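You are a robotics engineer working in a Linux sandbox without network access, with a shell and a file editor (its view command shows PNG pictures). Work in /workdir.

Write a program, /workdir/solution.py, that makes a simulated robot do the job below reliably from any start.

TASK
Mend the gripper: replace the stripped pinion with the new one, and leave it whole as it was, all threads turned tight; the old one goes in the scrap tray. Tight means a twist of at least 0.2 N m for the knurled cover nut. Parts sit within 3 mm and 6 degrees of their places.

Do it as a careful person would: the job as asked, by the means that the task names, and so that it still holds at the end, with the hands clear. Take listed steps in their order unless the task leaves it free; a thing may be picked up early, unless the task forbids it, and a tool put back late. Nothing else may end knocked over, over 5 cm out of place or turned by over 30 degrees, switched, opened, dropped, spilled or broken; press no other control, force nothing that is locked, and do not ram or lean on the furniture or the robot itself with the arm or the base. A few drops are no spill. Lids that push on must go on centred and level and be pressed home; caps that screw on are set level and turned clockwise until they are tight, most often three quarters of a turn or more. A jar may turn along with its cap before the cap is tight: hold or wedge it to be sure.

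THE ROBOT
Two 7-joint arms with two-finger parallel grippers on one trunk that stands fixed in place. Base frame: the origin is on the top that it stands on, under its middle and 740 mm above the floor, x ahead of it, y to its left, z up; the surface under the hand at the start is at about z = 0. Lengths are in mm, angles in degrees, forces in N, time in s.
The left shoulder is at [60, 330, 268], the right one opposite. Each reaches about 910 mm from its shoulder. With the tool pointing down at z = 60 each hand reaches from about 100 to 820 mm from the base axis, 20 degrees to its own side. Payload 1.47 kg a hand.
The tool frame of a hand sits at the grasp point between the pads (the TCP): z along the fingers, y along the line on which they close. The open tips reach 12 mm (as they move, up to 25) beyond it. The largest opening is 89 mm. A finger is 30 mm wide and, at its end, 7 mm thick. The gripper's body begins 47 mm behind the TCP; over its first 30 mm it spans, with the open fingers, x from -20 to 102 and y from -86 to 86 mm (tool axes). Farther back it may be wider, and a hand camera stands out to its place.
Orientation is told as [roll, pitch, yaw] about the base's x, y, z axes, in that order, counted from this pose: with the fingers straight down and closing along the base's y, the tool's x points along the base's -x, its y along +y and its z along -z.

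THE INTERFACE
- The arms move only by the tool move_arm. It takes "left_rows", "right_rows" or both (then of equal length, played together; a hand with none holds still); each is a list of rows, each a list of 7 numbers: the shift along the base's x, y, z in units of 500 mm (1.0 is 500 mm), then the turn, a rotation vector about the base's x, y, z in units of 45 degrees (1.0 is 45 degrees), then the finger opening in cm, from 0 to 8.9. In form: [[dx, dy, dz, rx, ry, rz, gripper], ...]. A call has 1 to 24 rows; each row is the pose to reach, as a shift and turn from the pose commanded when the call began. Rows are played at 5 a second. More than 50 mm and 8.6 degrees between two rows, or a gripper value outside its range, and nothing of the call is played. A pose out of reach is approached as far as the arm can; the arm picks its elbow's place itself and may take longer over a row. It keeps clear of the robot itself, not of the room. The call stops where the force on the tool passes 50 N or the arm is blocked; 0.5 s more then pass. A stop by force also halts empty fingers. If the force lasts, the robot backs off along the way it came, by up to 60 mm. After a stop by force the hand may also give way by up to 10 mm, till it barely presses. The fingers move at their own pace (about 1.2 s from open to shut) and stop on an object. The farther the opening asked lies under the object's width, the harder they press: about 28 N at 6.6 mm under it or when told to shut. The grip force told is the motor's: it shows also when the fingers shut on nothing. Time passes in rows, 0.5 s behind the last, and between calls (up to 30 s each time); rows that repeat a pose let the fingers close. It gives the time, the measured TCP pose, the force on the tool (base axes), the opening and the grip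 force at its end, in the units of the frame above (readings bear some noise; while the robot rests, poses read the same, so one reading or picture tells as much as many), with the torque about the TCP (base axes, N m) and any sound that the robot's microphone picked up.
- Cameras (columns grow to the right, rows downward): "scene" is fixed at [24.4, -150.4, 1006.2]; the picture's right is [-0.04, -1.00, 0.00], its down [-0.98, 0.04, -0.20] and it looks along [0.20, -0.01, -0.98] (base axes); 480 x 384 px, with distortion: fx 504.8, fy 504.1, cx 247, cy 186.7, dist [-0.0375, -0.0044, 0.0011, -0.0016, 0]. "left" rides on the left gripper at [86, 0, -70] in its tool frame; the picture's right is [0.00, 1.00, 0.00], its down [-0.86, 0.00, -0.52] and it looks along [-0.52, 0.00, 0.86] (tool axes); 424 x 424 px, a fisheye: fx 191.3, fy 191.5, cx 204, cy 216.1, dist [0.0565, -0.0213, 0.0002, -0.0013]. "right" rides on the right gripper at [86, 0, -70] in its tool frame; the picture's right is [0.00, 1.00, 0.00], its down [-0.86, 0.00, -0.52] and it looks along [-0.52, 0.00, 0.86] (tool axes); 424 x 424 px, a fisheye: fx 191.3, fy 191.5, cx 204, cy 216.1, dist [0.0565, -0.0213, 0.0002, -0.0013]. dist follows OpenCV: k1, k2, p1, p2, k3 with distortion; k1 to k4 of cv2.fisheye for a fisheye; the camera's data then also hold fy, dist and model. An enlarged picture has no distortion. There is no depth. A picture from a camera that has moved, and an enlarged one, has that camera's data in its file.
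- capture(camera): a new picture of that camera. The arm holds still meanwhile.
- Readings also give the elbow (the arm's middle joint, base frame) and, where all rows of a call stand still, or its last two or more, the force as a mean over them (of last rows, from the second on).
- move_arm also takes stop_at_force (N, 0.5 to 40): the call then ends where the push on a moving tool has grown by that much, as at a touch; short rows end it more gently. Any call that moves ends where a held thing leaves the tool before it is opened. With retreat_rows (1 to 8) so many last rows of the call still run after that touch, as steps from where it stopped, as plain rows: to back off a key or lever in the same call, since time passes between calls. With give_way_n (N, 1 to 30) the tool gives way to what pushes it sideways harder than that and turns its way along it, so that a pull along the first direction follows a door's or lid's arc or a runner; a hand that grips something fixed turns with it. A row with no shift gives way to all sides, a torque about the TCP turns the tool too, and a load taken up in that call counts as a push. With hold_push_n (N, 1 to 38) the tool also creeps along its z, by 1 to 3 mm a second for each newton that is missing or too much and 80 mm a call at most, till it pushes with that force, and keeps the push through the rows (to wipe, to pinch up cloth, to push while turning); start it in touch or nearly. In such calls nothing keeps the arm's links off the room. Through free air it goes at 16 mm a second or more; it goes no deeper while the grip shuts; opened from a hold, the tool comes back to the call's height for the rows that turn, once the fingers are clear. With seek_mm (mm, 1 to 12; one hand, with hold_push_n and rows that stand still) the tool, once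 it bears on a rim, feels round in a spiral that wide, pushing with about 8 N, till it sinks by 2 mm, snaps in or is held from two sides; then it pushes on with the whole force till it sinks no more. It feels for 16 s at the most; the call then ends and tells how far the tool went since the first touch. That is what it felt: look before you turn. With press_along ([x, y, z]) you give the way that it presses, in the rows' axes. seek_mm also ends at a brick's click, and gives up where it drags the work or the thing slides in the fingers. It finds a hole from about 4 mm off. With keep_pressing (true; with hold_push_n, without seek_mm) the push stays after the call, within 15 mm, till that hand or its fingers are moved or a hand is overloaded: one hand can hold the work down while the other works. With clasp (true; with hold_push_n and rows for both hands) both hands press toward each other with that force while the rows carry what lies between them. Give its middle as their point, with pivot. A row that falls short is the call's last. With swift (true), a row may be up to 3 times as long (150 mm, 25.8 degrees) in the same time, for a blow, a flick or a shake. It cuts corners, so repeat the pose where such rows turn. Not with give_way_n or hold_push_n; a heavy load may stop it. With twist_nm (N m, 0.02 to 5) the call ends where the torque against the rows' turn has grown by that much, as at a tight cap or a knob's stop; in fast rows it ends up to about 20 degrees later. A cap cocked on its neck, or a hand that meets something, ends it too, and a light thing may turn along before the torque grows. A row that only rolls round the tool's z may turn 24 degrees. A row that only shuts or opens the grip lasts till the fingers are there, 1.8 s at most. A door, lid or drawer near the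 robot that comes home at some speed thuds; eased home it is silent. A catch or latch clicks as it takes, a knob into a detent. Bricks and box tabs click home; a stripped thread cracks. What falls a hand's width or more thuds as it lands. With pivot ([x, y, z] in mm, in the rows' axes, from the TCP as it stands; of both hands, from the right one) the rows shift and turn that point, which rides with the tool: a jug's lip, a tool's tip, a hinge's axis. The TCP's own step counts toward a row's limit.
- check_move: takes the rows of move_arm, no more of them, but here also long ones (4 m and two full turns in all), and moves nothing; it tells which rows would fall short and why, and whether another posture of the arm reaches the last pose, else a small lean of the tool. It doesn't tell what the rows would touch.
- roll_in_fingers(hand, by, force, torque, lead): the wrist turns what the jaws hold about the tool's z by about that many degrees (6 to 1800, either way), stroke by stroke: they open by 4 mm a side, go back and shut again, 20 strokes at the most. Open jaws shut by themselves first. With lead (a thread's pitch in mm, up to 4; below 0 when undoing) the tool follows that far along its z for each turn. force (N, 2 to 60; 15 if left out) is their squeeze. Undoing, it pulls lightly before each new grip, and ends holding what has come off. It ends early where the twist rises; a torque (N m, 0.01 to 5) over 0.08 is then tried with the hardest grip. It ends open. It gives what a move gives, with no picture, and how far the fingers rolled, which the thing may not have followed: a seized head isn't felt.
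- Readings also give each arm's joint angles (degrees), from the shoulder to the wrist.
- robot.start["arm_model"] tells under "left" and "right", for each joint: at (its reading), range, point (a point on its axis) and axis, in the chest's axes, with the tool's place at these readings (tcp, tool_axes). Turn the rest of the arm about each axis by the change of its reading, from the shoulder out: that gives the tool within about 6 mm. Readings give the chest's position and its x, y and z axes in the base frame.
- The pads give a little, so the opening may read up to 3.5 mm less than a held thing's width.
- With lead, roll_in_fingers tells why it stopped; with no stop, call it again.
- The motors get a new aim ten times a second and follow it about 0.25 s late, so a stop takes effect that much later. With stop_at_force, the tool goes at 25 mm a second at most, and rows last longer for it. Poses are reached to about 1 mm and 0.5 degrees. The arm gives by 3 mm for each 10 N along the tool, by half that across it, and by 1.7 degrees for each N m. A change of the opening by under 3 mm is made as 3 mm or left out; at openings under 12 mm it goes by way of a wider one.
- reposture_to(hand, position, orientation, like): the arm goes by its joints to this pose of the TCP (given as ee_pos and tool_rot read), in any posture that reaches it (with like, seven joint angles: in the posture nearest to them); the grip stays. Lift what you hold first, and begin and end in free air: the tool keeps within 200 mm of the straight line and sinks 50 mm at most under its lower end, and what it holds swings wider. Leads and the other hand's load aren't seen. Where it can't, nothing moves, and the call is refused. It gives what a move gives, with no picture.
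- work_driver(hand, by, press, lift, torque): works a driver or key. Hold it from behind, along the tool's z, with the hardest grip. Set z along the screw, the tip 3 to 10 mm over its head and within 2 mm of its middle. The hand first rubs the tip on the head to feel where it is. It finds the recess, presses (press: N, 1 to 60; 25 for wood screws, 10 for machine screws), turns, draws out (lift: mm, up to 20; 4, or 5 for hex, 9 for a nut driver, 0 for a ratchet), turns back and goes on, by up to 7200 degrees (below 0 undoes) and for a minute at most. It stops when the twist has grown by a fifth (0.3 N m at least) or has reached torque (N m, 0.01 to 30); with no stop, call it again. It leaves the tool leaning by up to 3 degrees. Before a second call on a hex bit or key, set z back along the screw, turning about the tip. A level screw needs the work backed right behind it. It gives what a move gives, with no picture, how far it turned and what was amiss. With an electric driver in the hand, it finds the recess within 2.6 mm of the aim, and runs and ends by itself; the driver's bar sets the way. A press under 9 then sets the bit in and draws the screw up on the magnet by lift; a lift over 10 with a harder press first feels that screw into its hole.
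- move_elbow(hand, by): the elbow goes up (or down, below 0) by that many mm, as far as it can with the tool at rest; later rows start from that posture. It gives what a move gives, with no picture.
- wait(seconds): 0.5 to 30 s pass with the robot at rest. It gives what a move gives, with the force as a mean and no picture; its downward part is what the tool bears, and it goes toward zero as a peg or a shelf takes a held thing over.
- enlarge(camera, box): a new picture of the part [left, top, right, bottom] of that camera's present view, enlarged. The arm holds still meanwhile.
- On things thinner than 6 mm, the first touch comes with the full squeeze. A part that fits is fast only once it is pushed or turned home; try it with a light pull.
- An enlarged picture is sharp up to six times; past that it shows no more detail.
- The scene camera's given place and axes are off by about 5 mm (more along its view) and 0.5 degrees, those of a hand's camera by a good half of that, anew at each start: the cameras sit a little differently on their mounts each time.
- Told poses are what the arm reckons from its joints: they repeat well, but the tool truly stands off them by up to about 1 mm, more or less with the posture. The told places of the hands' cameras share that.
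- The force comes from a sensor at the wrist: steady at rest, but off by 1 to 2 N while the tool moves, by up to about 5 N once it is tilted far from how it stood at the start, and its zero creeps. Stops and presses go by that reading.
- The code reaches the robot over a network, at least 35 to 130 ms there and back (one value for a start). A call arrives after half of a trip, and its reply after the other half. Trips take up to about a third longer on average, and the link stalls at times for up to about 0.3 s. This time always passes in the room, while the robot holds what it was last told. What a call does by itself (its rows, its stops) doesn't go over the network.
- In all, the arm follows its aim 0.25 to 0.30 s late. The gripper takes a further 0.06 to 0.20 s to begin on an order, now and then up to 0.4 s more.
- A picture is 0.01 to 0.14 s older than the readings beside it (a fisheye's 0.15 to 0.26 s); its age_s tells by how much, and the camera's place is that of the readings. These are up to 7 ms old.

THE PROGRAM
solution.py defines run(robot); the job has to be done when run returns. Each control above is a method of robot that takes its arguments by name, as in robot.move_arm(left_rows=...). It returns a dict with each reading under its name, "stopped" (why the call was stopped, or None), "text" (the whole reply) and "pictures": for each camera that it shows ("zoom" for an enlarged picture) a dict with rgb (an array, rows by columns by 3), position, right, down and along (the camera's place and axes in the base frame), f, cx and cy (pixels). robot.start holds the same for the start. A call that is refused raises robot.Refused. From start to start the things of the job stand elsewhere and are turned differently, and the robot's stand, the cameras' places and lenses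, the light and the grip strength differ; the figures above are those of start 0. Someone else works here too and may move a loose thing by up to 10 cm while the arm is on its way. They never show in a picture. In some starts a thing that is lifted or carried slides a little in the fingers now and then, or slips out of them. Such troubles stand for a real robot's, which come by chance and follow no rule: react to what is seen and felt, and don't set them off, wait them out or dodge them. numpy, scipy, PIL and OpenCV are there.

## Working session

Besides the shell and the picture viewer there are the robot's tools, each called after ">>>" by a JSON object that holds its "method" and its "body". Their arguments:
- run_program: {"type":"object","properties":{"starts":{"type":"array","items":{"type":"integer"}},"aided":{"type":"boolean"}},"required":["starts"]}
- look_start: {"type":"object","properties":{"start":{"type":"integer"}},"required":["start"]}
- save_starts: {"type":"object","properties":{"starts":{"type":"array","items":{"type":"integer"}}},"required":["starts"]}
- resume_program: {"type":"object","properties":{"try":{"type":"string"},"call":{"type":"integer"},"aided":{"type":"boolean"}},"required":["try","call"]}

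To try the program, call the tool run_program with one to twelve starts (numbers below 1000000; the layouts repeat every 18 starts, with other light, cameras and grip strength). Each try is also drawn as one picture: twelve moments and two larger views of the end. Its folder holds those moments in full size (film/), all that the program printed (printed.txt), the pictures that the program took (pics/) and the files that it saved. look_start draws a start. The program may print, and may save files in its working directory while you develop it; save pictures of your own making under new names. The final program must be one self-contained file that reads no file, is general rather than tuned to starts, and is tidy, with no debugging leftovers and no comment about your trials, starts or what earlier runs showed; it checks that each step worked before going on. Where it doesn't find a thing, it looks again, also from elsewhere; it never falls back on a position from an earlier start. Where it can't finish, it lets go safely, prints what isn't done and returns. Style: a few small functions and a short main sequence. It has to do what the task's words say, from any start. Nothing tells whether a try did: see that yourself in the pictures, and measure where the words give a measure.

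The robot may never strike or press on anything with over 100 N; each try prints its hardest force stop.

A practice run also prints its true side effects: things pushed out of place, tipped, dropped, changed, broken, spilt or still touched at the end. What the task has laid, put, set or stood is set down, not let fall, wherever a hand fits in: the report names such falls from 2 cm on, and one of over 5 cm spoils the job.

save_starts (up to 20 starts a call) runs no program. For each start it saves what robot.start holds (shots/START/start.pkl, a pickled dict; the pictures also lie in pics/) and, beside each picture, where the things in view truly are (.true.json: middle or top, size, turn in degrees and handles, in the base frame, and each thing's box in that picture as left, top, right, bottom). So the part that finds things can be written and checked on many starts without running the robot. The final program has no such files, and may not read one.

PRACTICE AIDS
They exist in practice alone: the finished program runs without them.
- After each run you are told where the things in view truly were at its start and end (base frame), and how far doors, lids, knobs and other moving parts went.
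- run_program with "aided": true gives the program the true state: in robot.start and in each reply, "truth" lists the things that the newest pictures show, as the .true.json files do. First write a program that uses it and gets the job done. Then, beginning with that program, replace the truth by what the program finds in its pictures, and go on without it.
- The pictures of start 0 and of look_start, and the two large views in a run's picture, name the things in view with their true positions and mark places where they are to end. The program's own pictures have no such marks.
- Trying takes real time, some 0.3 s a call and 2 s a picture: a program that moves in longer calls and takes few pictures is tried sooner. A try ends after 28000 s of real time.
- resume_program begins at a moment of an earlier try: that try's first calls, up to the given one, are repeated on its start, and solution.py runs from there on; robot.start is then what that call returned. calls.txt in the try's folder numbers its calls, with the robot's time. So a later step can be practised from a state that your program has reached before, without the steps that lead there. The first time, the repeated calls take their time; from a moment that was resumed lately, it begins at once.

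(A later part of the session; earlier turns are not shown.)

```bash
cd /workdir; echo == 69; awk '/lie045/{f=1} f' runs/037_start69/log.txt | cut -c1-250 | grep -v '^ *File\|^    ' | awk 'NR<14 || /LYING|SLIPPED/ {print; n=9; next} n>0 {print; n--}' | head -70; grep -B4 -A25 'passed its limit' runs/037_start69/log.txt | cut -c1-420 | head -40
```

```text
== 69
LYING lie045 new pinion centre [184.95 -27.2   14.18] tilt 119.46 axis [ 0.26 -0.83 -0.49] yaw 63.89 low 0.0 shares [0.86 0.97 0.9  0.7 ] [-303.63 -360.29 -332.01] TRUE [184.0, -27.0] top 42.0 yaw 173.0 tilt 123
  [807 l n1 o46 ] t=996.8 [289.7, -72.9, 199.4] r=[0.0, 0.0, -116.1] w=46.0 g=0.0 F=[-0.1, 0.0, 0.2] Tz=-0.01 J=[73, 1, -13, 121, 0, 58, 124] j7=124.2 E=[87, 281, 560]
  [808 check] left hand would fall short: row 22, 23, 24 (row 22: the arm would meet the other arm; short by 8.0 mm and 4.0 degrees; another posture of the arm reaches the last pose)
  [809 check] left hand would fall short: row 12, 13, 14, 15, 16, 17, 18, 19, 20, 21, 22, 23, 24 (row 12: the arm would meet the other arm; short by 9.0 mm and 1.0 degrees; another posture of the arm reaches the la
  [810 check] left hand would fall short: row 22, 23, 24 (row 22: the arm would meet the other arm; short by 2.0 mm and 3.0 degrees; another posture of the arm reaches the last pose)
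  [813 l n24 o46 ] t=1011.0 [214.4, -56.9, 199.9] r=[0.1, -10.6, 127.1] w=46.0 g=0.0 F=[-0.2, -0.2, 0.3] Tz=0.0 J=[74, 0, -7, 120, 3, 70, 13] j7=12.8 E=[80, 283, 561]
  [815 l n19 o46 ] t=1015.5 [160.0, -34.3, 201.1] r=[0.2, -20.1, 29.8] w=46.0 g=0.1 F=[0.1, 0.3, 0.2] Tz=-0.02 J=[87, -10, -2, 132, -20, 68, -56] j7=-55.8 E=[62, 327, 566]
  [817 l n3 o46 ] t=1016.7 [159.4, -33.5, 82.7] r=[0.4, -20.2, 30.0] w=46.0 g=0.0 F=[0.2, 0.3, 0.3] Tz=-0.02 J=[85, 3, -1, 140, -25, 49, -48] j7=-48.3 E=[68, 263, 558]
  [818 l n1 o46 ] t=1017.5 [166.2, -31.1, 63.7] r=[-0.3, -19.8, 30.1] w=46.0 g=0.1 F=[0.2, 0.3, 0.5] Tz=-0.02 J=[84, 5, -2, 141, -27, 44, -47] j7=-47.2 E=[70, 252, 555]
  [819 l n8 o46 {'stop_at_force': 6}] t=1019.7 [174.9, -24.6, 35.5] r=[-0.2, -20.2, 30.1] w=46.0 g=0.0 F=[0.1, 0.3, 0.4] Tz=-0.02 J=[83, 9, -3, 142, -30, 40, -45] j7=-44.8 E=[75, 233, 549]
  [820 l n1 o0 ] t=1020.9 [173.9, -27.1, 41.2] r=[-0.2, -19.9, 30.0] w=18.4 g=25.9 F=[-1.4, 0.4, 12.3] Tz=0.0 J=[83, 8, -2, 142, -29, 40, -46] j7=-45.8 E=[74, 237, 550]
  [821 l n8 o0 {'stop_at_force': 8}] t=1023.1 [174.2, -24.7, 45.9] r=[0.1, -20.0, 29.9] w=13.6 g=25.6 F=[-0.5, 1.7, 3.1] Tz=-0.01 J=[82, 7, -2, 142, -29, 41, -46] j7=-46.4 E=[74, 241, 552]
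SLIPPED new pinion [174.2 -24.7  45.9  29.9 -20. ]
  [822 l n1 o26 ] t=1024.4 [174.1, -24.7, 44.7] r=[0.1, -20.1, 29.9] w=26.0 g=0.0 F=[0.2, 0.3, 0.4] Tz=-0.02 J=[82, 8, -2, 142, -29, 41, -46] j7=-46.3 E=[74, 240, 552]
  [825 l n24 o26 ] t=1030.6 [169.5, -24.8, 200.2] r=[0.0, -0.7, -1.9] w=26.0 g=0.1 F=[0.1, -0.2, 0.4] Tz=-0.01 J=[90, -18, -15, 139, -6, 58, -104] j7=-103.7 E=[73, 372, 562]
  [826 l n1 o0 ] t=1031.7 [169.8, -24.9, 200.3] r=[-0.1, -0.1, -1.9] w=26.0 g=0.0 F=[0.0, -0.1, 0.2] Tz=-0.01 J=[72, -17, 1, 139, 0, 58, -109] j7=-109.2 E=[48, 364, 563]
  [828 l n1 o26 ] t=1032.6 [168.2, -24.7, 199.8] r=[-0.1, -0.1, -3.4] w=26.0 g=0.0 F=[0.0, -0.1, 0.3] Tz=0.0 J=[72, -17, 1, 139, 0, 58, -110] j7=-110.5 E=[48, 365, 563]
  [830 l n1 o26 ] t=1033.5 [167.6, -24.0, 200.3] r=[0.3, 0.3, -3.4] w=26.0 g=0.0 F=[0.0, 0.0, 0.2] Tz=-0.01 J=[72, -17, 1, 139, 0, 58, -111] j7=-110.7 E=[49, 364, 564]
FIT fit046 new pinion guess [174.2 -24.7  26. ] 64.12 -> [180.97 -17.58  26.  ] 73.15 score 0.12 TRUE [188.0, -25.0] top 41.0 yaw -171.0 tilt 123
  [837 l n21 o26 ] t=1041.4 [174.3, -24.5, 240.4] r=[-0.1, -0.1, -2.4] w=26.0 g=0.2 F=[0.1, -0.1, 0.2] Tz=-0.01 J=[72, -19, 0, 134, 0, 65, -110] j7=-110.4 E=[45, 375, 562]
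  [839 l n1 o26 ] t=1042.3 [174.4, -24.4, 239.1] r=[-0.1, -0.1, -1.9] w=26.0 g=0.1 F=[-0.1, 0.1, 0.2] Tz=-0.01 J=[72, -19, 1, 134, 0, 65, -110] j7=-109.9 E=[45, 374, 562]
  [844 l n21 o26 ] t=1048.5 [174.4, -25.1, 200.3] r=[0.2, -0.1, 72.7] w=26.0 g=0.1 F=[0.0, 0.1, 0.5] Tz=-0.01 J=[60, -17, 11, 139, 4, 58, -38] j7=-38.5 E=[33, 356, 563]
LYING lie047 new pinion centre [187.73 -24.7   14.36] tilt 123.05 axis [ 0.42 -0.72 -0.55] yaw 99.71 low 0.68 shares [0.85 0.97 0.96 0.63] [-319.08 -364.51 -331.24] TRUE [188.0, -25.0] top 41.0 yaw -171.0 tilt 123
  [900 l n1 o46 ] t=1112.6 [292.9, -71.5, 199.6] r=[0.3, -0.1, -115.6] w=46.0 g=0.1 F=[0.0, -0.1, 0.4] Tz=-0.01 J=[61, 0, -1, 121, 0, 58, 124] j7=124.4 E=[88, 282, 561]
  [903 l n22 o46 ] t=1125.5 [175.9, -16.5, 200.6] r=[0.1, 0.2, 165.1] w=46.0 g=0.1 F=[-0.1, -0.2, 0.2] Tz=-0.02 J=[76, -18, -4, 140, -2, 58, 58] j7=58.1 E=[54, 373, 562]
  [905 l n3 o46 ] t=1126.8 [177.2, -16.9, 88.6] r=[-0.2, -0.3, 165.2] w=46.0 g=0.2 F=[-0.1, -0.4, 0.5] Tz=-0.02 J=[75, -5, -4, 149, 0, 37, 57] j7=56.7 E=[70, 307, 565]
  [906 l n1 o46 ] t=1127.6 [176.5, -17.3, 69.0] r=[0.1, 0.1, 165.2] w=46.0 g=0.2 F=[-0.2, 0.0, 0.1] Tz=-0.01 J=[75, -2, -3, 150, 0, 32, 57] j7=56.9 E=[74, 292, 563]
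  [907 l n8 o46 {'stop_at_force': 6}] t=1129.8 [176.2, -16.5, 38.2] r=[0.0, 0.1, 164.7] w=46.0 g=0.1 F=[-0.1, -0.1, 0.2] Tz=-0.01 J=[74, 3, -3, 151, 0, 26, 56] j7=56.0 E=[81, 265, 558]
  [908 l n1 o0 ] t=1131.2 [176.2, -16.5, 38.5] r=[0.0, 0.1, 164.7] w=29.2 g=25.7 F=[-0.2, 0.2, 0.8] Tz=0.0 J=[74, 3, -3, 151, 0, 26, 56] j7=56.0 E=[81, 265, 558]
  [909 l n8 o0 {'stop_at_force': 8}] t=1133.4 [176.7, -16.7, 47.3] r=[0.1, 0.1, 164.7] w=28.8 g=26.0 F=[-0.1, -0.2, 0.0] Tz=-0.03 J=[74, 1, -3, 150, 0, 28, 56] j7=56.1 E=[79, 273, 560]
  [910 l n7 o0 {'stop_at_force': 12}] t=1135.4 [176.3, -16.1, 73.4] r=[0.1, 0.1, 164.7] w=0.0 g=19.7 F=[-0.2, -0.2, 0.1] Tz=-0.02 J=[74, -3, -2, 150, 0, 33, 56] j7=56.4 E=[72, 297, 564] stopped in row 7 (left hand): the held thing left the tool; the 
SLIPPED new pinion [176.3 -16.1  73.4 164.7   0. ]
  [911 l n1 o26 ] t=1136.6 [176.3, -16.1, 73.3] r=[0.1, 0.1, 164.7] w=26.0 g=0.1 F=[-0.3, -0.2, 0.1] Tz=-0.01 J=[74, -3, -2, 150, 0, 33, 56] j7=56.4 E=[72, 297, 564]
  [914 l n24 o26 ] t=1142.8 [173.8, -15.9, 199.6] r=[-0.2, 0.1, 79.6] w=26.0 g=0.1 F=[-0.1, -0.2, 0.3] Tz=-0.02 J=[84, -19, -12, 141, -5, 58, -25] j7=-24.7 E=[66, 378, 562]
  [916 l n21 o26 ] t=1147.8 [169.7, -16.3, 200.9] r=[0.1, 0.0, -5.1] w=26.0 g=0.0 F=[-0.2, -0.1, 0.2] Tz=-0.02 J=[99, -21, -25, 140, -10, 59, -104] j7=-104.3 E=[91, 385, 559]
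  [917 l n1 o0 ] t=1149.2 [169.9, -16.2, 201.3] r=[0.1, 0.1, -5.0] w=26.0 g=0.0 F=[-0.2, -0.1, 0.3] Tz=-0.02 J=[72, -19, 1, 140, 0, 58, -113] j7=-112.9 E=[45, 372, 562]
  [919 l n1 o26 ] t=1150.0 [170.7, -15.7, 199.3] r=[0.1, 0.1, -5.5] w=26.0 g=0.2 F=[-0.2, 0.0, 0.3] Tz=-0.01 J=[72, -19, 1, 141, 0, 58, -113] j7=-113.4 E=[46, 371, 562]
FIT fit048 new pinion guess [176.3 -16.1  26. ] 99.77 -> [188.18 -30.82  26.  ] 102.32 score 0.0 TRUE [186.0, -61.0] top 36.0 yaw 4.0 tilt 123
NOTICED new pinion [176.3 -16.1  26. ] [192.23 -65.38  26.  ]
  [926 l n22 o26 ] t=1158.6 [186.0, -65.9, 199.4] r=[-0.2, -0.3, 7.5] w=26.0 g=0.0 F=[-0.2, 0.0, 0.2] Tz=-0.02 J=[70, -9, 3, 131, 0, 57, -100] j7=-100.2 E=[61, 322, 566]
  [928 l n1 o26 ] t=1159.5 [185.8, -66.2, 200.7] r=[0.2, -0.1, 7.4] w=26.0 g=0.0 F=[-0.2, -0.1, 0.1] Tz=-0.01 J=[70, -8, 2, 131, 0, 58, -100] j7=-100.4 E=[61, 320, 566]
LYING lie050 new pinion centre [186.54 -61.55  14.35] tilt 120.91 axis [-0.07  0.85 -0.51] yaw 5.33 low 0.45 shares [0.93 0.89 0.85 0.81] [-400.67 -459.7  -428.92] TRUE [186.0, -61.0] top 36.0 yaw 4.0 tilt 123
  [997 l n1 o46 ] t=1236.0 [306.3, -80.8, 199.9] r=[0.0, 0.0, -97.1] w=46.0 g=0.1 F=[-0.3, 0.0, 0.1] Tz=-0.02 J=[57, 3, 2, 118, 0, 59, 142] j7=142.1 E=[96, 271, 557]
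  [1000 l n24 o46 ] t=1250.9 [223.4, -79.6, 199.2] r=[0.1, -11.0, 119.1] w=46.0 g=0.0 F=[0.0, -0.3, 0.2] Tz=-0.02 J=[57, 5, 11, 115, 1, 72, 7] j7=6.8 E=[93, 261, 556]
  [1002 l n19 o46 ] t=1255.5 [160.3, -68.7, 201.1] r=[0.0, -19.9, -0.2] w=46.0 g=0.1 F=[-0.1, 0.2, 0.4] Tz=-0.04 J=[69, -11, 16, 135, -21, 55, -84] j7=-84.2 E=[44, 331, 565]
  [1004 l n3 o46 ] t=1256.8 [160.9, -67.8, 82.8] r=[0.2, -20.2, 0.0] w=46.0 g=0.1 F=[0.0, 0.2, 0.1] Tz=-0.04 J=[66, 3, 17, 141, -35, 39, -69] j7=-68.7 E=[73, 263, 558]
  [1005 l n1 o46 ] t=1257.6 [167.2, -68.3, 63.8] r=[-0.2, -19.7, 0.1] w=46.0 g=0.1 F=[-0.2, 0.5, -0.2] Tz=-0.04 J=[65, 6, 16, 142, -38, 35, -66] j7=-66.5 E=[81, 249, 554]
  [1006 l n8 o46 {'stop_at_force': 6}] t=1259.8 [177.8, -68.9, 36.8] r=[0.1, -20.1, 0.0] w=46.0 g=0.0 F=[-0.4, 0.3, 0.0] Tz=-0.04 J=[65, 11, 14, 140, -45, 33, -62] j7=-61.8 E=[94, 227, 545]
  [1007 l n1 o0 ] t=1261.2 [176.2, -72.9, 43.0] r=[-0.7, -20.3, 0.1] w=16.4 g=25.9 F=[-2.6, 0.5, 12.0] Tz=-0.07 J=[65, 11, 14, 140, -45, 33, -62] j7=-62.1 E=[92, 230, 547]
  [1008 l n1 o46 ] t=1263.5 [175.5, -75.5, 46.3] r=[-1.2, -20.4, 0.1] w=45.6 g=0.1 F=[-0.1, 0.3, -0.1] Tz=-0.05 J=[65, 10, 14, 140, -45, 33, -62] j7=-62.0 E=[91, 232, 547]
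  [1013 l n24 o46 ] t=1266.3 [175.9, -68.1, 76.0] r=[0.9, -19.5, -0.3] w=45.6 g=0.2 F=[-0.3, 0.2, 0.0] Tz=-0.04 J=[64, 5, 17, 141, -36, 38, -71] j7=-70.8 E=[80, 256, 556] stopped in row 3 (left hand): the force on the tool passed its limit at 50 N (t
  [1005 l n1 o46 ] t=1257.6 [167.2, -68.3, 63.8] r=[-0.2, -19.7, 0.1] w=46.0 g=0.1 F=[-0.2, 0.5, -0.2] Tz=-0.04 J=[65, 6, 16, 142, -38, 35, -66] j7=-66.5 E=[81, 249, 554]
  [1006 l n8 o46 {'stop_at_force': 6}] t=1259.8 [177.8, -68.9, 36.8] r=[0.1, -20.1, 0.0] w=46.0 g=0.0 F=[-0.4, 0.3, 0.0] Tz=-0.04 J=[65, 11, 14, 140, -45, 33, -62] j7=-61.8 E=[94, 227, 545]
  [1007 l n1 o0 ] t=1261.2 [176.2, -72.9, 43.0] r=[-0.7, -20.3, 0.1] w=16.4 g=25.9 F=[-2.6, 0.5, 12.0] Tz=-0.07 J=[65, 11, 14, 140, -45, 33, -62] j7=-62.1 E=[92, 230, 547]
  [1008 l n1 o46 ] t=1263.5 [175.5, -75.5, 46.3] r=[-1.2, -20.4, 0.1] w=45.6 g=0.1 F=[-0.1, 0.3, -0.1] Tz=-0.05 J=[65, 10, 14, 140, -45, 33, -62] j7=-62.0 E=[91, 232, 547]
  [1013 l n24 o46 ] t=1266.3 [175.9, -68.1, 76.0] r=[0.9, -19.5, -0.3] w=45.6 g=0.2 F=[-0.3, 0.2, 0.0] Tz=-0.04 J=[64, 5, 17, 141, -36, 38, -71] j7=-70.8 E=[80, 256, 556] stopped in row 3 (left hand): the force on the tool passed its limit at 50 N (the readings are from after the stop); the commanded pose is now the mea
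Traceback (most recent call last):
  File "solution.py", line 1642, in torture
    carry(bench, hand, part, (to_tray if part is bench.old else set_aside) if k == count - 1 else lambda b, h: see_hold(h) or set_aside(b, h) and False)
    ~~~~~^^^^^^^^^^^^^^^^^^^^^^^^^^^^^^^^^^^^^^^^^^^^^^^^^^^^^^^^^^^^^^^^^^^^^^^^^^^^^^^^^^^^^^^^^^^^^^^^^^^^^^^^^^^^^^^^^^^^^^^^^^^^^^^^^^^^^^^^^^^^^^^
  File "solution.py", line 1210, in carry
    take(bench, hand, part)
    ~~~~^^^^^^^^^^^^^^^^^^^
  File "solution.py", line 1200, in take
    if pick_up(bench, hand, part):
       ~~~~~~~^^^^^^^^^^^^^^^^^^^
  File "solution.py", line 1183, in pick_up
    if not hand.reaches(part.pose.place) or not locate(bench, hand, part):
                                                ~~~~~~^^^^^^^^^^^^^^^^^^^
  File "solution.py", line 1052, in locate
    centre = densest(*colour_masks(bench, hand, part, centre, 160), 2 * kind.half[1], places)
                      ~~~~~~~~~~~~^^^^^^^^^^^^^^^^^^^^^^^^^^^^^^^^
  File "solution.py", line 1033, in colour_masks
    pics = views_round(bench, hand, centre, radius, **viewpoint)
  File "solution.py", line 972, in views_round
    travel(bench, hand, [hand.stop_at(pose) for pose in poses if hand.reaches(pose.place)
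    ~~~~~~^^^^^^^^^^^^^^^^^^^^^^^^^^^^^^^^^^^^^^^^^^^^^^^^^^^^^^^^^^^^^^^^^^^^^^^^^^^^^^^
  File "solution.py", line 908, in travel
    if IN_REACH in verdict and hand.pursue(list(route)) and hand.pursue([near]):
--
  File "solution.py", line 1623, in torture_play
    return _play(self, path, **guards)
  File "solution.py", line 641, in play
    raise Trouble(f"the {self.side} arm was held up: {reply['stopped'] or 'out of reach'}")
<run_path>.Trouble: the left arm was held up: stopped in row 3 (left hand): the force on the tool passed its limit at 50 N (the readings are from after the stop); the commanded pose is now the measured one

RESULT failed new pinion the left arm was held up: stopped in row 3 (left hand): the force on the tool passed its limit at 50 N (the readings are from after the stop); the commanded pose is now the measured one
  [1015 l n1 o56 ] t=1268.4 [175.7, -68.1, 75.7] r=[1.0, -19.6, -0.3] w=55.6 g=0.1 F=[-0.3, 0.3, 0.0] Tz=-0.04 J=[64, 5, 17, 141, -36, 38, -71] j7=-70.7 E=[80, 255, 556]
  [1016 l n1 o56 {'stop_at_force': 10}] t=1269.8 [168.6, -68.4, 94.8] r=[0.1, -19.6, -0.5] w=55.6 g=0.1 F=[-0.3, 0.3, 0.1] Tz=-0.05 J=[64, 1, 18, 141, -32, 39, -73] j7=-72.9 E=[71, 272, 560]
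```

```bash
cd /workdir; awk '/lie039/{f=1} f' runs/037_start66/log.txt | cut -c1-215 | grep -v '^ *File\|^    ' | head -28; echo ...;  awk '/lie053/{f=1} f' runs/037_start66/log.txt | cut -c1-250 | grep -v '^ *File\|^    ' | head -42
```

```text
LYING lie039 stripped pinion centre [252.87 -44.31  83.22] tilt 175.81 axis [ 0.07  0.01 -1.  ] yaw 84.37 low 69.68 shares [0.85 0.81 0.87 0.85] [-515.52 -517.07 -537.21] TRUE [253.0, -43.0] top 99.0 yaw 173.0 tilt 
  [663 l n1 o46 ] t=843.4 [345.8, -119.5, 175.8] r=[0.1, 0.3, -127.7] w=45.9 g=0.1 F=[0.1, -0.8, 0.1] Tz=-0.01 J=[64, 15, -7, 107, 2, 58, 109] j7=108.7 E=[121, 220, 538]
  [666 l n22 o46 ] t=854.5 [252.6, -10.9, 199.8] r=[0.4, 40.1, 90.1] w=45.9 g=0.1 F=[-0.1, -0.2, 0.4] Tz=0.01 J=[98, -43, -53, 164, -21, 14, -27] j7=-27.3 E=[125, 498, 505]
  [668 l n2 o46 ] t=855.6 [252.8, -10.8, 154.1] r=[-0.1, 39.8, 89.9] w=45.9 g=0.1 F=[-0.1, -0.1, 0.7] Tz=0.02 J=[105, -35, -63, 167, -20, 3, -31] j7=-31.4 E=[143, 462, 521]
  [669 l n1 o46 ] t=856.6 [253.0, -22.5, 138.3] r=[0.0, 40.4, 90.0] w=45.9 g=0.1 F=[0.1, 0.2, 0.5] Tz=0.0 J=[114, -31, -71, 166, -18, -3, -33] j7=-33.1 E=[162, 435, 527]
  [670 l n8 o46 {'stop_at_force': 6}] t=858.9 [251.8, -43.5, 116.3] r=[0.1, 39.7, 90.1] w=45.9 g=0.1 F=[0.0, -0.1, 0.6] Tz=0.01 J=[132, -26, -84, 164, -14, -9, -34] j7=-34.1 E=[183, 390, 533]
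  [671 l n1 o0 ] t=860.3 [251.7, -43.3, 116.2] r=[0.1, 39.6, 90.1] w=35.6 g=28.1 F=[0.0, -0.1, 0.8] Tz=0.0 J=[132, -26, -84, 164, -14, -9, -34] j7=-34.1 E=[183, 390, 533]
  [672 l n8 o0 {'stop_at_force': 8}] t=862.5 [251.4, -43.2, 125.0] r=[0.0, 39.7, 90.1] w=35.6 g=28.4 F=[-0.1, 0.0, 0.4] Tz=0.01 J=[127, -27, -80, 164, -15, -7, -33] j7=-33.1 E=[176, 398, 533]
  [673 l n12 o0 {'stop_at_force': 12}] t=865.5 [251.2, -14.4, 159.9] r=[0.0, 39.7, 90.1] w=35.6 g=28.0 F=[-0.2, -0.2, 0.4] Tz=0.02 J=[104, -35, -61, 167, -19, 4, -30] j7=-30.4 E=[141, 463, 522]
  [676 l n24 o0 ] t=872.5 [191.8, 122.9, 88.4] r=[0.0, 13.4, 64.9] w=35.6 g=27.8 F=[-0.1, -0.6, -0.2] Tz=-0.01 J=[64, -4, -24, 149, -159, -33, 87] j7=87.2 E=[91, 317, 564]
  [678 l n14 o0 ] t=877.9 [197.3, 162.4, 73.4] r=[-0.4, -40.0, 15.3] w=35.6 g=27.6 F=[-0.3, -0.1, 0.2] Tz=0.01 J=[-7, -66, 85, 157, -137, -39, 52] j7=52.5 E=[-197, 244, 391]
  [680 l n2 o0 ] t=879.0 [197.6, 163.6, 113.1] r=[0.5, -40.1, 14.8] w=35.6 g=27.8 F=[-0.2, -0.1, 0.1] Tz=0.01 J=[-5, -67, 76, 155, -144, -45, 51] j7=51.3 E=[-200, 254, 392]
  [685 l n23 o0 ] t=886.0 [197.5, 162.0, 72.4] r=[-0.3, -40.2, 14.9] w=35.6 g=27.9 F=[-0.1, -0.1, 0.3] Tz=0.0 J=[-7, -67, 85, 157, -136, -40, 52] j7=51.8 E=[-198, 244, 388]
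  [687 l n2 o0 ] t=887.1 [198.0, 163.4, 113.8] r=[0.3, -39.9, 14.9] w=35.6 g=28.0 F=[-0.2, 0.3, 0.6] Tz=-0.03 J=[-5, -67, 76, 155, -144, -45, 52] j7=51.7 E=[-198, 255, 396]
  [692 l n23 o0 ] t=894.1 [197.6, 163.2, 72.3] r=[-0.6, -39.9, 15.2] w=35.6 g=27.9 F=[-0.1, 0.0, 0.3] Tz=0.0 J=[-7, -66, 85, 157, -137, -39, 52] j7=52.2 E=[-197, 245, 392]
  [694 l n2 o0 ] t=895.2 [197.2, 161.7, 114.2] r=[0.2, -40.1, 15.1] w=35.6 g=27.9 F=[-0.4, -0.2, 0.4] Tz=0.0 J=[-6, -68, 76, 155, -144, -45, 51] j7=51.4 E=[-200, 254, 392]
  [699 l n23 o0 ] t=902.2 [198.4, 162.6, 72.8] r=[0.2, -40.1, 14.6] w=35.6 g=28.1 F=[-0.2, -0.1, 0.5] Tz=0.01 J=[-8, -66, 85, 156, -138, -39, 53] j7=52.6 E=[-196, 242, 393]
  [701 l n2 o0 ] t=903.3 [196.5, 162.9, 113.4] r=[0.1, -39.9, 15.0] w=35.6 g=28.3 F=[-0.1, 0.0, 0.2] Tz=0.0 J=[-5, -67, 76, 155, -144, -45, 52] j7=51.7 E=[-199, 256, 394]
  [706 l n23 o0 ] t=910.3 [197.5, 162.5, 72.3] r=[0.0, -39.9, 15.1] w=35.6 g=27.5 F=[-0.2, -0.1, 0.4] Tz=0.01 J=[-8, -66, 85, 156, -137, -40, 52] j7=52.1 E=[-197, 242, 390]
  [708 l n2 o0 ] t=911.4 [198.5, 163.0, 114.5] r=[0.0, -39.9, 15.1] w=35.6 g=27.7 F=[0.0, 0.0, 0.3] Tz=0.0 J=[-5, -66, 76, 155, -144, -44, 52] j7=51.9 E=[-197, 255, 398]
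Traceback (most recent call last):
<run_path>.Trouble: the scrap tray is not to be found

RESULT failed stripped pinion the scrap tray is not to be found
  [711 l n1 o46 ] t=913.8 [198.6, 163.0, 114.2] r=[0.0, -39.9, 15.1] w=46.4 g=0.1 F=[-0.1, 0.0, 0.5] Tz=-0.01 J=[-5, -66, 76, 155, -144, -44, 52] j7=51.9 E=[-197, 255, 397]
  [712 l n1 o56 ] t=915.0 [198.6, 163.0, 114.2] r=[0.0, -39.9, 15.1] w=56.4 g=0.1 F=[0.0, 0.0, 0.5] Tz=0.0 J=[-5, -66, 76, 155, -144, -44, 52] j7=51.9 E=[-197, 255, 397]
  [713 l n1 o56 {'stop_at_force': 10}] t=916.5 [185.8, 159.9, 129.4] r=[0.0, -39.9, 15.1] w=56.4 g=0.0 F=[-0.2, 0.0, 0.4] Tz=0.0 J=[-3, -68, 73, 154, -146, -49, 53] j7=53.2 E=[-204, 268, 391]
  [714 l n1 o26 ] t=917.9 [185.8, 159.9, 129.3] r=[0.0, -39.9, 15.1] w=26.5 g=0.1 F=[-0.3, 0.0, 0.4] Tz=0.0 J=[-3, -68, 73, 154, -146, -49, 53] j7=53.2 E=[-204, 267, 391]
...
LYING lie053 new pinion centre [390.93   5.94  14.4 ] tilt 123.59 axis [-0.8  -0.22 -0.55] yaw -49.21 low 0.56 shares [0.99 0.97 0.95 0.96] [-497.5  -576.59 -515.2 ] TRUE [391.0, 6.0] top 41.0 yaw -27.0 tilt 123
  [1338 l n1 o46 ] t=1343.8 [302.7, 82.7, 105.3] r=[0.3, 0.0, -129.1] w=45.9 g=0.1 F=[0.2, -0.6, 0.0] Tz=0.0 J=[49, -12, -3, 152, -1, 40, 97] j7=97.3 E=[56, 339, 566]
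  [1341 l n21 o46 ] t=1350.0 [378.5, 1.6, 86.6] r=[0.0, 19.8, -164.8] w=45.9 g=0.1 F=[0.1, -0.3, 0.3] Tz=0.02 J=[50, 8, 1, 136, -35, 33, 95] j7=95.2 E=[117, 260, 552]
  [1343 l n1 o46 ] t=1350.8 [379.0, 2.4, 86.4] r=[-0.2, 20.3, -165.3] w=45.9 g=0.0 F=[0.0, 0.0, 0.2] Tz=0.0 J=[50, 8, 0, 136, -36, 33, 96] j7=95.5 E=[117, 260, 552]
  [1344 l n1 o46 ] t=1351.7 [385.1, 5.0, 67.6] r=[0.1, 19.8, -164.8] w=45.9 g=0.1 F=[0.0, -0.1, 0.3] Tz=0.0 J=[50, 10, 0, 136, -38, 30, 97] j7=97.1 E=[128, 250, 547]
  [1345 l n8 o46 {'stop_at_force': 6}] t=1353.9 [396.0, 7.8, 39.6] r=[0.2, 19.8, -164.8] w=45.9 g=0.1 F=[0.2, -0.1, 0.3] Tz=0.01 J=[50, 16, -2, 135, -42, 26, 100] j7=99.9 E=[145, 233, 536]
  [1346 l n1 o0 ] t=1355.3 [396.0, 7.4, 39.7] r=[0.2, 19.8, -165.0] w=35.6 g=27.8 F=[0.1, -0.1, 0.4] Tz=0.0 J=[49, 16, -2, 135, -42, 26, 100] j7=99.8 E=[145, 233, 536]
  [1347 l n8 o0 {'stop_at_force': 8}] t=1357.5 [395.6, 7.2, 48.4] r=[0.0, 20.3, -165.1] w=35.6 g=27.9 F=[0.1, -0.1, 0.2] Tz=0.01 J=[50, 14, -2, 135, -41, 27, 99] j7=99.2 E=[141, 238, 539]
  [1348 l n12 o0 {'stop_at_force': 12}] t=1360.5 [380.3, 3.1, 90.7] r=[0.0, 20.3, -165.1] w=35.6 g=28.0 F=[0.2, -0.2, 0.0] Tz=0.01 J=[50, 7, 1, 136, -35, 33, 95] j7=95.0 E=[116, 263, 553]
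  [1351 l n24 o0 ] t=1366.8 [325.0, 125.3, 76.2] r=[0.0, -40.1, -123.2] w=35.6 g=27.8 F=[0.1, -0.1, 0.2] Tz=-0.02 J=[38, 2, -21, 148, 49, 56, 36] j7=35.9 E=[117, 310, 560]
  [1353 l n20 o0 ] t=1371.5 [503.8, 411.7, 76.6] r=[-0.2, -40.1, -74.8] w=35.6 g=28.3 F=[0.2, 0.0, 0.0] Tz=-0.01 J=[10, 23, -39, 124, 60, 68, 37] j7=37.1 E=[216, 336, 522]
  [1355 l n1 o0 ] t=1372.4 [503.8, 411.3, 64.3] r=[0.2, -39.9, -75.2] w=35.6 g=28.4 F=[0.1, 0.0, 0.4] Tz=0.0 J=[9, 25, -38, 124, 61, 67, 35] j7=35.3 E=[223, 336, 517]
  [1358 l n2 o0 ] t=1374.7 [510.7, 387.8, 48.1] r=[0.2, -39.9, -75.1] w=35.6 g=27.5 F=[0.2, 0.3, 0.6] Tz=-0.02 J=[11, 26, -36, 125, 65, 64, 35] j7=35.0 E=[229, 329, 513]
  [1359 l n21 o0 {'stop_at_force': 3}] t=1378.4 [510.9, 387.6, 29.1] r=[-0.4, -40.1, -74.8] w=35.6 g=27.8 F=[0.1, 0.2, 1.2] Tz=0.0 J=[11, 30, -36, 124, 68, 65, 33] j7=32.7 E=[245, 325, 501] stopped in row 16 (left hand): the force on the tool changed
  [1361 l n1 o46 ] t=1380.7 [510.8, 387.6, 29.0] r=[-0.4, -40.1, -74.8] w=45.9 g=0.1 F=[0.1, 0.1, 0.6] Tz=-0.01 J=[11, 30, -36, 124, 68, 65, 33] j7=32.7 E=[245, 325, 501]
  [1362 l n2 o46 ] t=1381.7 [502.2, 418.5, 66.9] r=[0.2, -40.1, -74.9] w=45.9 g=0.0 F=[0.3, 0.2, 0.4] Tz=-0.04 J=[10, 25, -40, 124, 61, 68, 35] j7=35.0 E=[223, 336, 517]
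FIT fit054 new pinion guess [515.15 370.79  26.  ] -6.15 -> [516.54 381.79  26.  ] 0.05 score 0.58 TRUE [516.0, 385.0] top 26.0 yaw -45.0 tilt 0
  [1365 l n1 o26 ] t=1384.3 [502.1, 418.3, 66.9] r=[0.2, -40.1, -74.9] w=25.9 g=0.0 F=[0.3, 0.1, 0.4] Tz=-0.03 J=[10, 25, -40, 124, 61, 68, 35] j7=35.0 E=[223, 336, 517]
  [1368 l n24 o26 ] t=1406.9 [501.3, 402.1, 200.5] r=[0.4, -30.0, -52.8] w=25.9 g=0.1 F=[0.1, 0.2, 0.5] Tz=-0.01 J=[17, -10, -36, 136, 32, 47, 87] j7=86.9 E=[61, 362, 564]
  [1370 l n1 o26 ] t=1407.8 [501.4, 401.7, 199.6] r=[-0.2, -30.0, -52.1] w=25.9 g=0.1 F=[0.2, 0.2, 0.4] Tz=-0.01 J=[17, -10, -36, 136, 32, 47, 87] j7=87.4 E=[63, 361, 564]
FIT fit055 new pinion guess [516.54 381.79  26.  ] 0.05 -> [515.62 384.59  26.  ] 0.11 score 0.7 TRUE [516.0, 385.0] top 26.0 yaw -45.0 tilt 0
NoneType: None
```

```bash
cd /workdir; awk '/lie043/{f=1} f' runs/037_start61/log.txt | cut -c1-200 | grep -v '^ *File\|^    ' | head -30; echo; grep -B12 -A14 'NOTICED cover' runs/037_start66/log.txt | cut -c1-200
```

```text
LYING lie043 new pinion centre [255.22 -91.05  86.07] tilt 90.96 axis [ 0.1  -1.   -0.02] yaw 5.9 low 68.21 shares [0.   0.01 0.   0.  ] [166.53 110.05 202.66] TRUE [-65.0, 115.0] top 26.0 yaw -26.0 t
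  [782 l n24 o26 ] t=988.9 [302.2, -53.5, 280.3] r=[0.2, -0.1, 105.5] w=26.0 g=0.1 F=[-0.1, -1.0, -0.2] Tz=0.03 J=[40, -5, 17, 113, 2, 71, -18] j7=-18.1 E=[70, 302, 564]
  [783 l n1 o0 ] t=990.0 [302.7, -53.1, 280.5] r=[0.2, -0.1, 105.6] w=26.0 g=0.1 F=[-0.1, -0.8, -0.1] Tz=0.03 J=[52, -5, 5, 113, 1, 71, -17] j7=-17.2 E=[74, 305, 564]
  [785 l n19 o26 ] t=994.6 [251.3, 17.5, 380.1] r=[0.0, 0.0, -0.3] w=26.0 g=0.0 F=[0.1, -1.0, 0.2] Tz=0.03 J=[66, -21, -6, 112, -2, 88, -120] j7=-119.8 E=[42, 382, 561]
  [787 l n1 o26 ] t=995.5 [251.1, 17.7, 379.7] r=[0.1, 0.1, 0.2] w=26.0 g=0.1 F=[-0.1, -0.8, -0.1] Tz=0.03 J=[66, -21, -6, 112, -2, 88, -119] j7=-119.3 E=[42, 382, 561]
  [794 l n21 o26 ] t=1062.9 [251.5, -151.8, 379.4] r=[-0.2, -0.1, 0.1] w=26.0 g=0.1 F=[0.1, -0.8, -0.1] Tz=0.03 J=[68, 9, 0, 81, 0, 90, -112] j7=-111.5 E=[97, 238, 549]
  [796 l n1 o26 ] t=1063.8 [251.7, -151.6, 380.7] r=[-0.2, -0.1, 0.2] w=26.0 g=0.0 F=[0.0, -0.7, 0.0] Tz=0.03 J=[68, 9, 0, 81, 0, 90, -112] j7=-111.5 E=[97, 238, 549]
  [801 l n21 o26 ] t=1070.4 [402.0, -151.9, 380.5] r=[0.2, 0.2, -0.3] w=26.0 g=0.2 F=[0.0, -0.6, 0.0] Tz=0.03 J=[58, 30, -6, 51, 3, 99, -127] j7=-127.2 E=[165, 171, 497]
  [803 l n1 o26 ] t=1071.3 [402.0, -151.8, 379.5] r=[0.3, 0.2, 0.2] w=26.0 g=0.0 F=[-0.1, -0.8, 0.0] Tz=0.04 J=[58, 30, -6, 52, 3, 99, -127] j7=-126.7 E=[165, 172, 497]
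  [808 l n21 o26 ] t=1077.9 [125.6, -42.3, 379.8] r=[0.1, -0.2, -45.0] w=26.0 g=0.1 F=[0.1, -0.7, -0.1] Tz=0.03 J=[75, -19, 4, 111, 1, 88, -146] j7=-146.0 E=[45, 372, 562]
  [810 l n1 o26 ] t=1078.8 [125.9, -42.6, 379.8] r=[0.1, -0.1, -44.9] w=26.0 g=0.1 F=[0.1, -0.8, -0.1] Tz=0.04 J=[75, -18, 4, 111, 1, 88, -146] j7=-146.0 E=[46, 371, 563]
NoneType: None


  [331 l n22 o0 {'stop_at_force': 3}] t=437.3 [200.4, -252.9, 23.2] r=[-0.2, -0.4, 120.1] w=48.1 g=27.0 F=[0.3, -0.7, 1.5] Tz=0.02 J=[81, 40, -6, 95, 5, 46, 14] j7=13.5 E=[100, 104, 458] stopped in ro
  [333 l n1 o58 ] t=440.0 [200.9, -253.4, 23.2] r=[-0.2, -0.2, 120.1] w=58.3 g=0.0 F=[0.2, -0.8, 0.1] Tz=0.0 J=[81, 40, -6, 95, 5, 45, 14] j7=13.6 E=[100, 104, 458]
  [334 l n2 o58 ] t=441.1 [200.8, -253.0, 72.8] r=[0.2, 0.4, 120.1] w=58.3 g=0.1 F=[0.1, -0.7, 0.1] Tz=0.0 J=[81, 35, -6, 95, 4, 50, 14] j7=13.9 E=[98, 124, 479]
FIT fit021 cover guess [ 174.66 -209.49   20.  ] 28.36 -> [ 173.97 -207.48   20.  ] 30.04 score 0.67 TRUE [175.0, -209.0] top 20.0 yaw -150.0 tilt 0
  [337 l n1 o36 ] t=443.8 [200.8, -253.1, 72.6] r=[0.2, 0.3, 120.1] w=36.5 g=0.0 F=[0.2, -0.7, 0.1] Tz=0.0 J=[81, 35, -6, 95, 4, 50, 14] j7=13.9 E=[98, 123, 479]
  [340 l n24 o36 ] t=449.5 [173.9, -207.3, 200.9] r=[0.0, -0.1, -150.1] w=36.5 g=0.1 F=[0.2, -0.7, 0.0] Tz=0.0 J=[94, 17, -18, 101, 6, 63, 104] j7=104.0 E=[68, 196, 534]
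  [341 l n1 o0 ] t=450.7 [173.7, -207.4, 200.9] r=[0.0, 0.0, -150.2] w=36.5 g=0.0 F=[0.3, -0.7, 0.0] Tz=0.0 J=[77, 16, 1, 101, 0, 63, 108] j7=108.1 E=[89, 200, 534]
  [343 l n1 o36 ] t=451.7 [173.9, -207.3, 199.7] r=[0.0, -0.1, -150.2] w=36.5 g=0.1 F=[0.3, -0.9, 0.1] Tz=0.0 J=[77, 16, 1, 101, 0, 63, 108] j7=108.1 E=[89, 200, 534]
FIT fit022 cover guess [ 173.97 -207.48   20.  ] 30.04 -> [ 174.51 -208.61   20.  ] 30.25 score 0.67 TRUE [175.0, -209.0] top 20.0 yaw -150.0 tilt 0
  [348 l n21 o36 ] t=458.2 [174.5, -208.5, 81.9] r=[0.0, -0.1, -149.7] w=36.5 g=0.1 F=[0.2, -0.7, 0.0] Tz=0.01 J=[76, 26, 2, 108, -1, 46, 109] j7=108.9 E=[99, 161, 510]
  [350 l n1 o36 ] t=459.1 [174.5, -208.6, 82.3] r=[0.0, -0.1, -149.7] w=36.5 g=0.0 F=[0.2, -0.7, 0.2] Tz=0.01 J=[76, 26, 2, 108, -1, 46, 109] j7=108.9 E=[99, 161, 510]
FIT fit023 cover guess [ 174.51 -208.61   20.  ] 30.25 -> [ 169.42 -211.87   20.  ] 30.27 score 0.03 TRUE [180.0, -288.0] top 20.0 yaw -148.0 tilt 0
NOTICED cover [ 174.51 -208.61   20.  ] [ 177.57 -290.53   20.  ]
  [357 l n24 o36 ] t=472.3 [194.7, -295.3, 200.0] r=[-0.1, -19.9, 165.4] w=36.5 g=0.0 F=[0.2, -0.1, -0.2] Tz=-0.01 J=[66, 50, 12, 49, 8, 92, 60] j7=59.6 E=[155, 90, 417]
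  [359 l n1 o36 ] t=473.2 [193.8, -294.4, 200.6] r=[-0.1, -19.9, 164.9] w=36.5 g=0.1 F=[0.5, -0.9, 0.1] Tz=-0.04 J=[66, 50, 12, 49, 8, 92, 59] j7=59.2 E=[155, 90, 417]
FIT fit024 cover guess [ 177.57 -290.53   20.  ] 31.87 -> [ 179.72 -288.18   20.  ] 31.68 score 0.77 TRUE [180.0, -288.0] top 20.0 yaw -148.0 tilt 0
  [364 l n21 o36 ] t=485.5 [195.2, -294.9, 82.3] r=[0.2, -20.1, 157.7] w=36.5 g=0.0 F=[0.4, -1.0, 0.0] Tz=-0.04 J=[66, 56, 13, 58, 6, 80, 50] j7=50.1 E=[162, 79, 391]
  [366 l n1 o36 ] t=486.4 [195.2, -294.8, 82.0] r=[0.2, -20.1, 157.2] w=36.5 g=0.1 F=[0.3, -0.9, 0.0] Tz=-0.04 J=[66, 56, 13, 58, 5, 80, 50] j7=49.7 E=[162, 78, 390]
FIT fit025 cover guess [ 179.72 -288.18   20.  ] 31.68 -> [ 178.66 -288.03   20.  ] 31.63 score 0.71 TRUE [180.0, -288.0] top 20.0 yaw -148.0 tilt 0
  [369 l n1 o36 ] t=488.7 [188.6, -291.7, 63.6] r=[-0.3, -19.9, 157.4] w=36.5 g=0.0 F=[0.2, -0.8, -0.3] Tz=-0.04 J=[66, 56, 12, 61, 5, 77, 50] j7=49.9 E=[160, 78, 391]
  [370 l n8 o36 {'stop_at_force': 6}] t=490.9 [178.0, -288.3, 35.8] r=[0.2, -20.1, 157.7] w=36.5 g=0.1 F=[0.3, -0.8, -0.1] Tz=-0.04 J=[66, 56, 13, 65, 6, 72, 50] j7=49.9 E=[159, 77, 390]
  [371 l n1 o0 ] t=492.3 [178.2, -288.5, 36.2] r=[0.2, -20.1, 157.7] w=25.7 g=28.0 F=[0.2, -1.2, 0.4] Tz=-0.05 J=[66, 56, 13, 65, 6, 72, 50] j7=49.9 E=[159, 77, 390]
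  [372 l n8 o0 {'stop_at_force': 8}] t=494.5 [178.0, -288.4, 45.7] r=[-0.3, -19.8, 157.9] w=25.7 g=27.8 F=[0.3, -0.8, -1.1] Tz=-0.04 J=[66, 55, 13, 65, 5, 73, 50] j7=50.4 E=[158, 78, 393]
  [373 l n12 o0 {'stop_at_force': 12}] t=497.6 [192.2, -293.7, 86.9] r=[0.2, -20.1, 157.7] w=25.7 g=27.7 F=[0.1, -0.9, -0.9] Tz=-0.05 J=[66, 55, 13, 59, 6, 80, 50] j7=50.4 E=[161, 80, 395]
  [376 l n22 o0 ] t=503.1 [181.7, -221.9, 76.8] r=[0.3, -19.9, 120.0] w=25.7 g=28.4 F=[0.2, -0.9, -0.9] Tz=-0.02 J=[64, 45, 16, 78, -5, 78, 20] j7=19.7 E=[152, 106, 441]
  [378 l n1 o0 ] t=504.0 [181.1, -220.9, 73.8] r=[-0.3, -20.0, 120.2] w=25.7 g=27.5 F=[0.2, -1.0, -0.8] Tz=-0.02 J=[64, 45, 16, 77, -6, 78, 20] j7=20.0 E=[152, 105, 440]
  [381 l n1 o0 ] t=506.3 [174.7, -209.8, 52.6] r=[0.2, -20.1, 119.5] w=25.7 g=27.6 F=[0.2, -0.8, -0.9] Tz=-0.02 J=[64, 44, 16, 83, -6, 74, 20] j7=19.6 E=[152, 108, 444]
```

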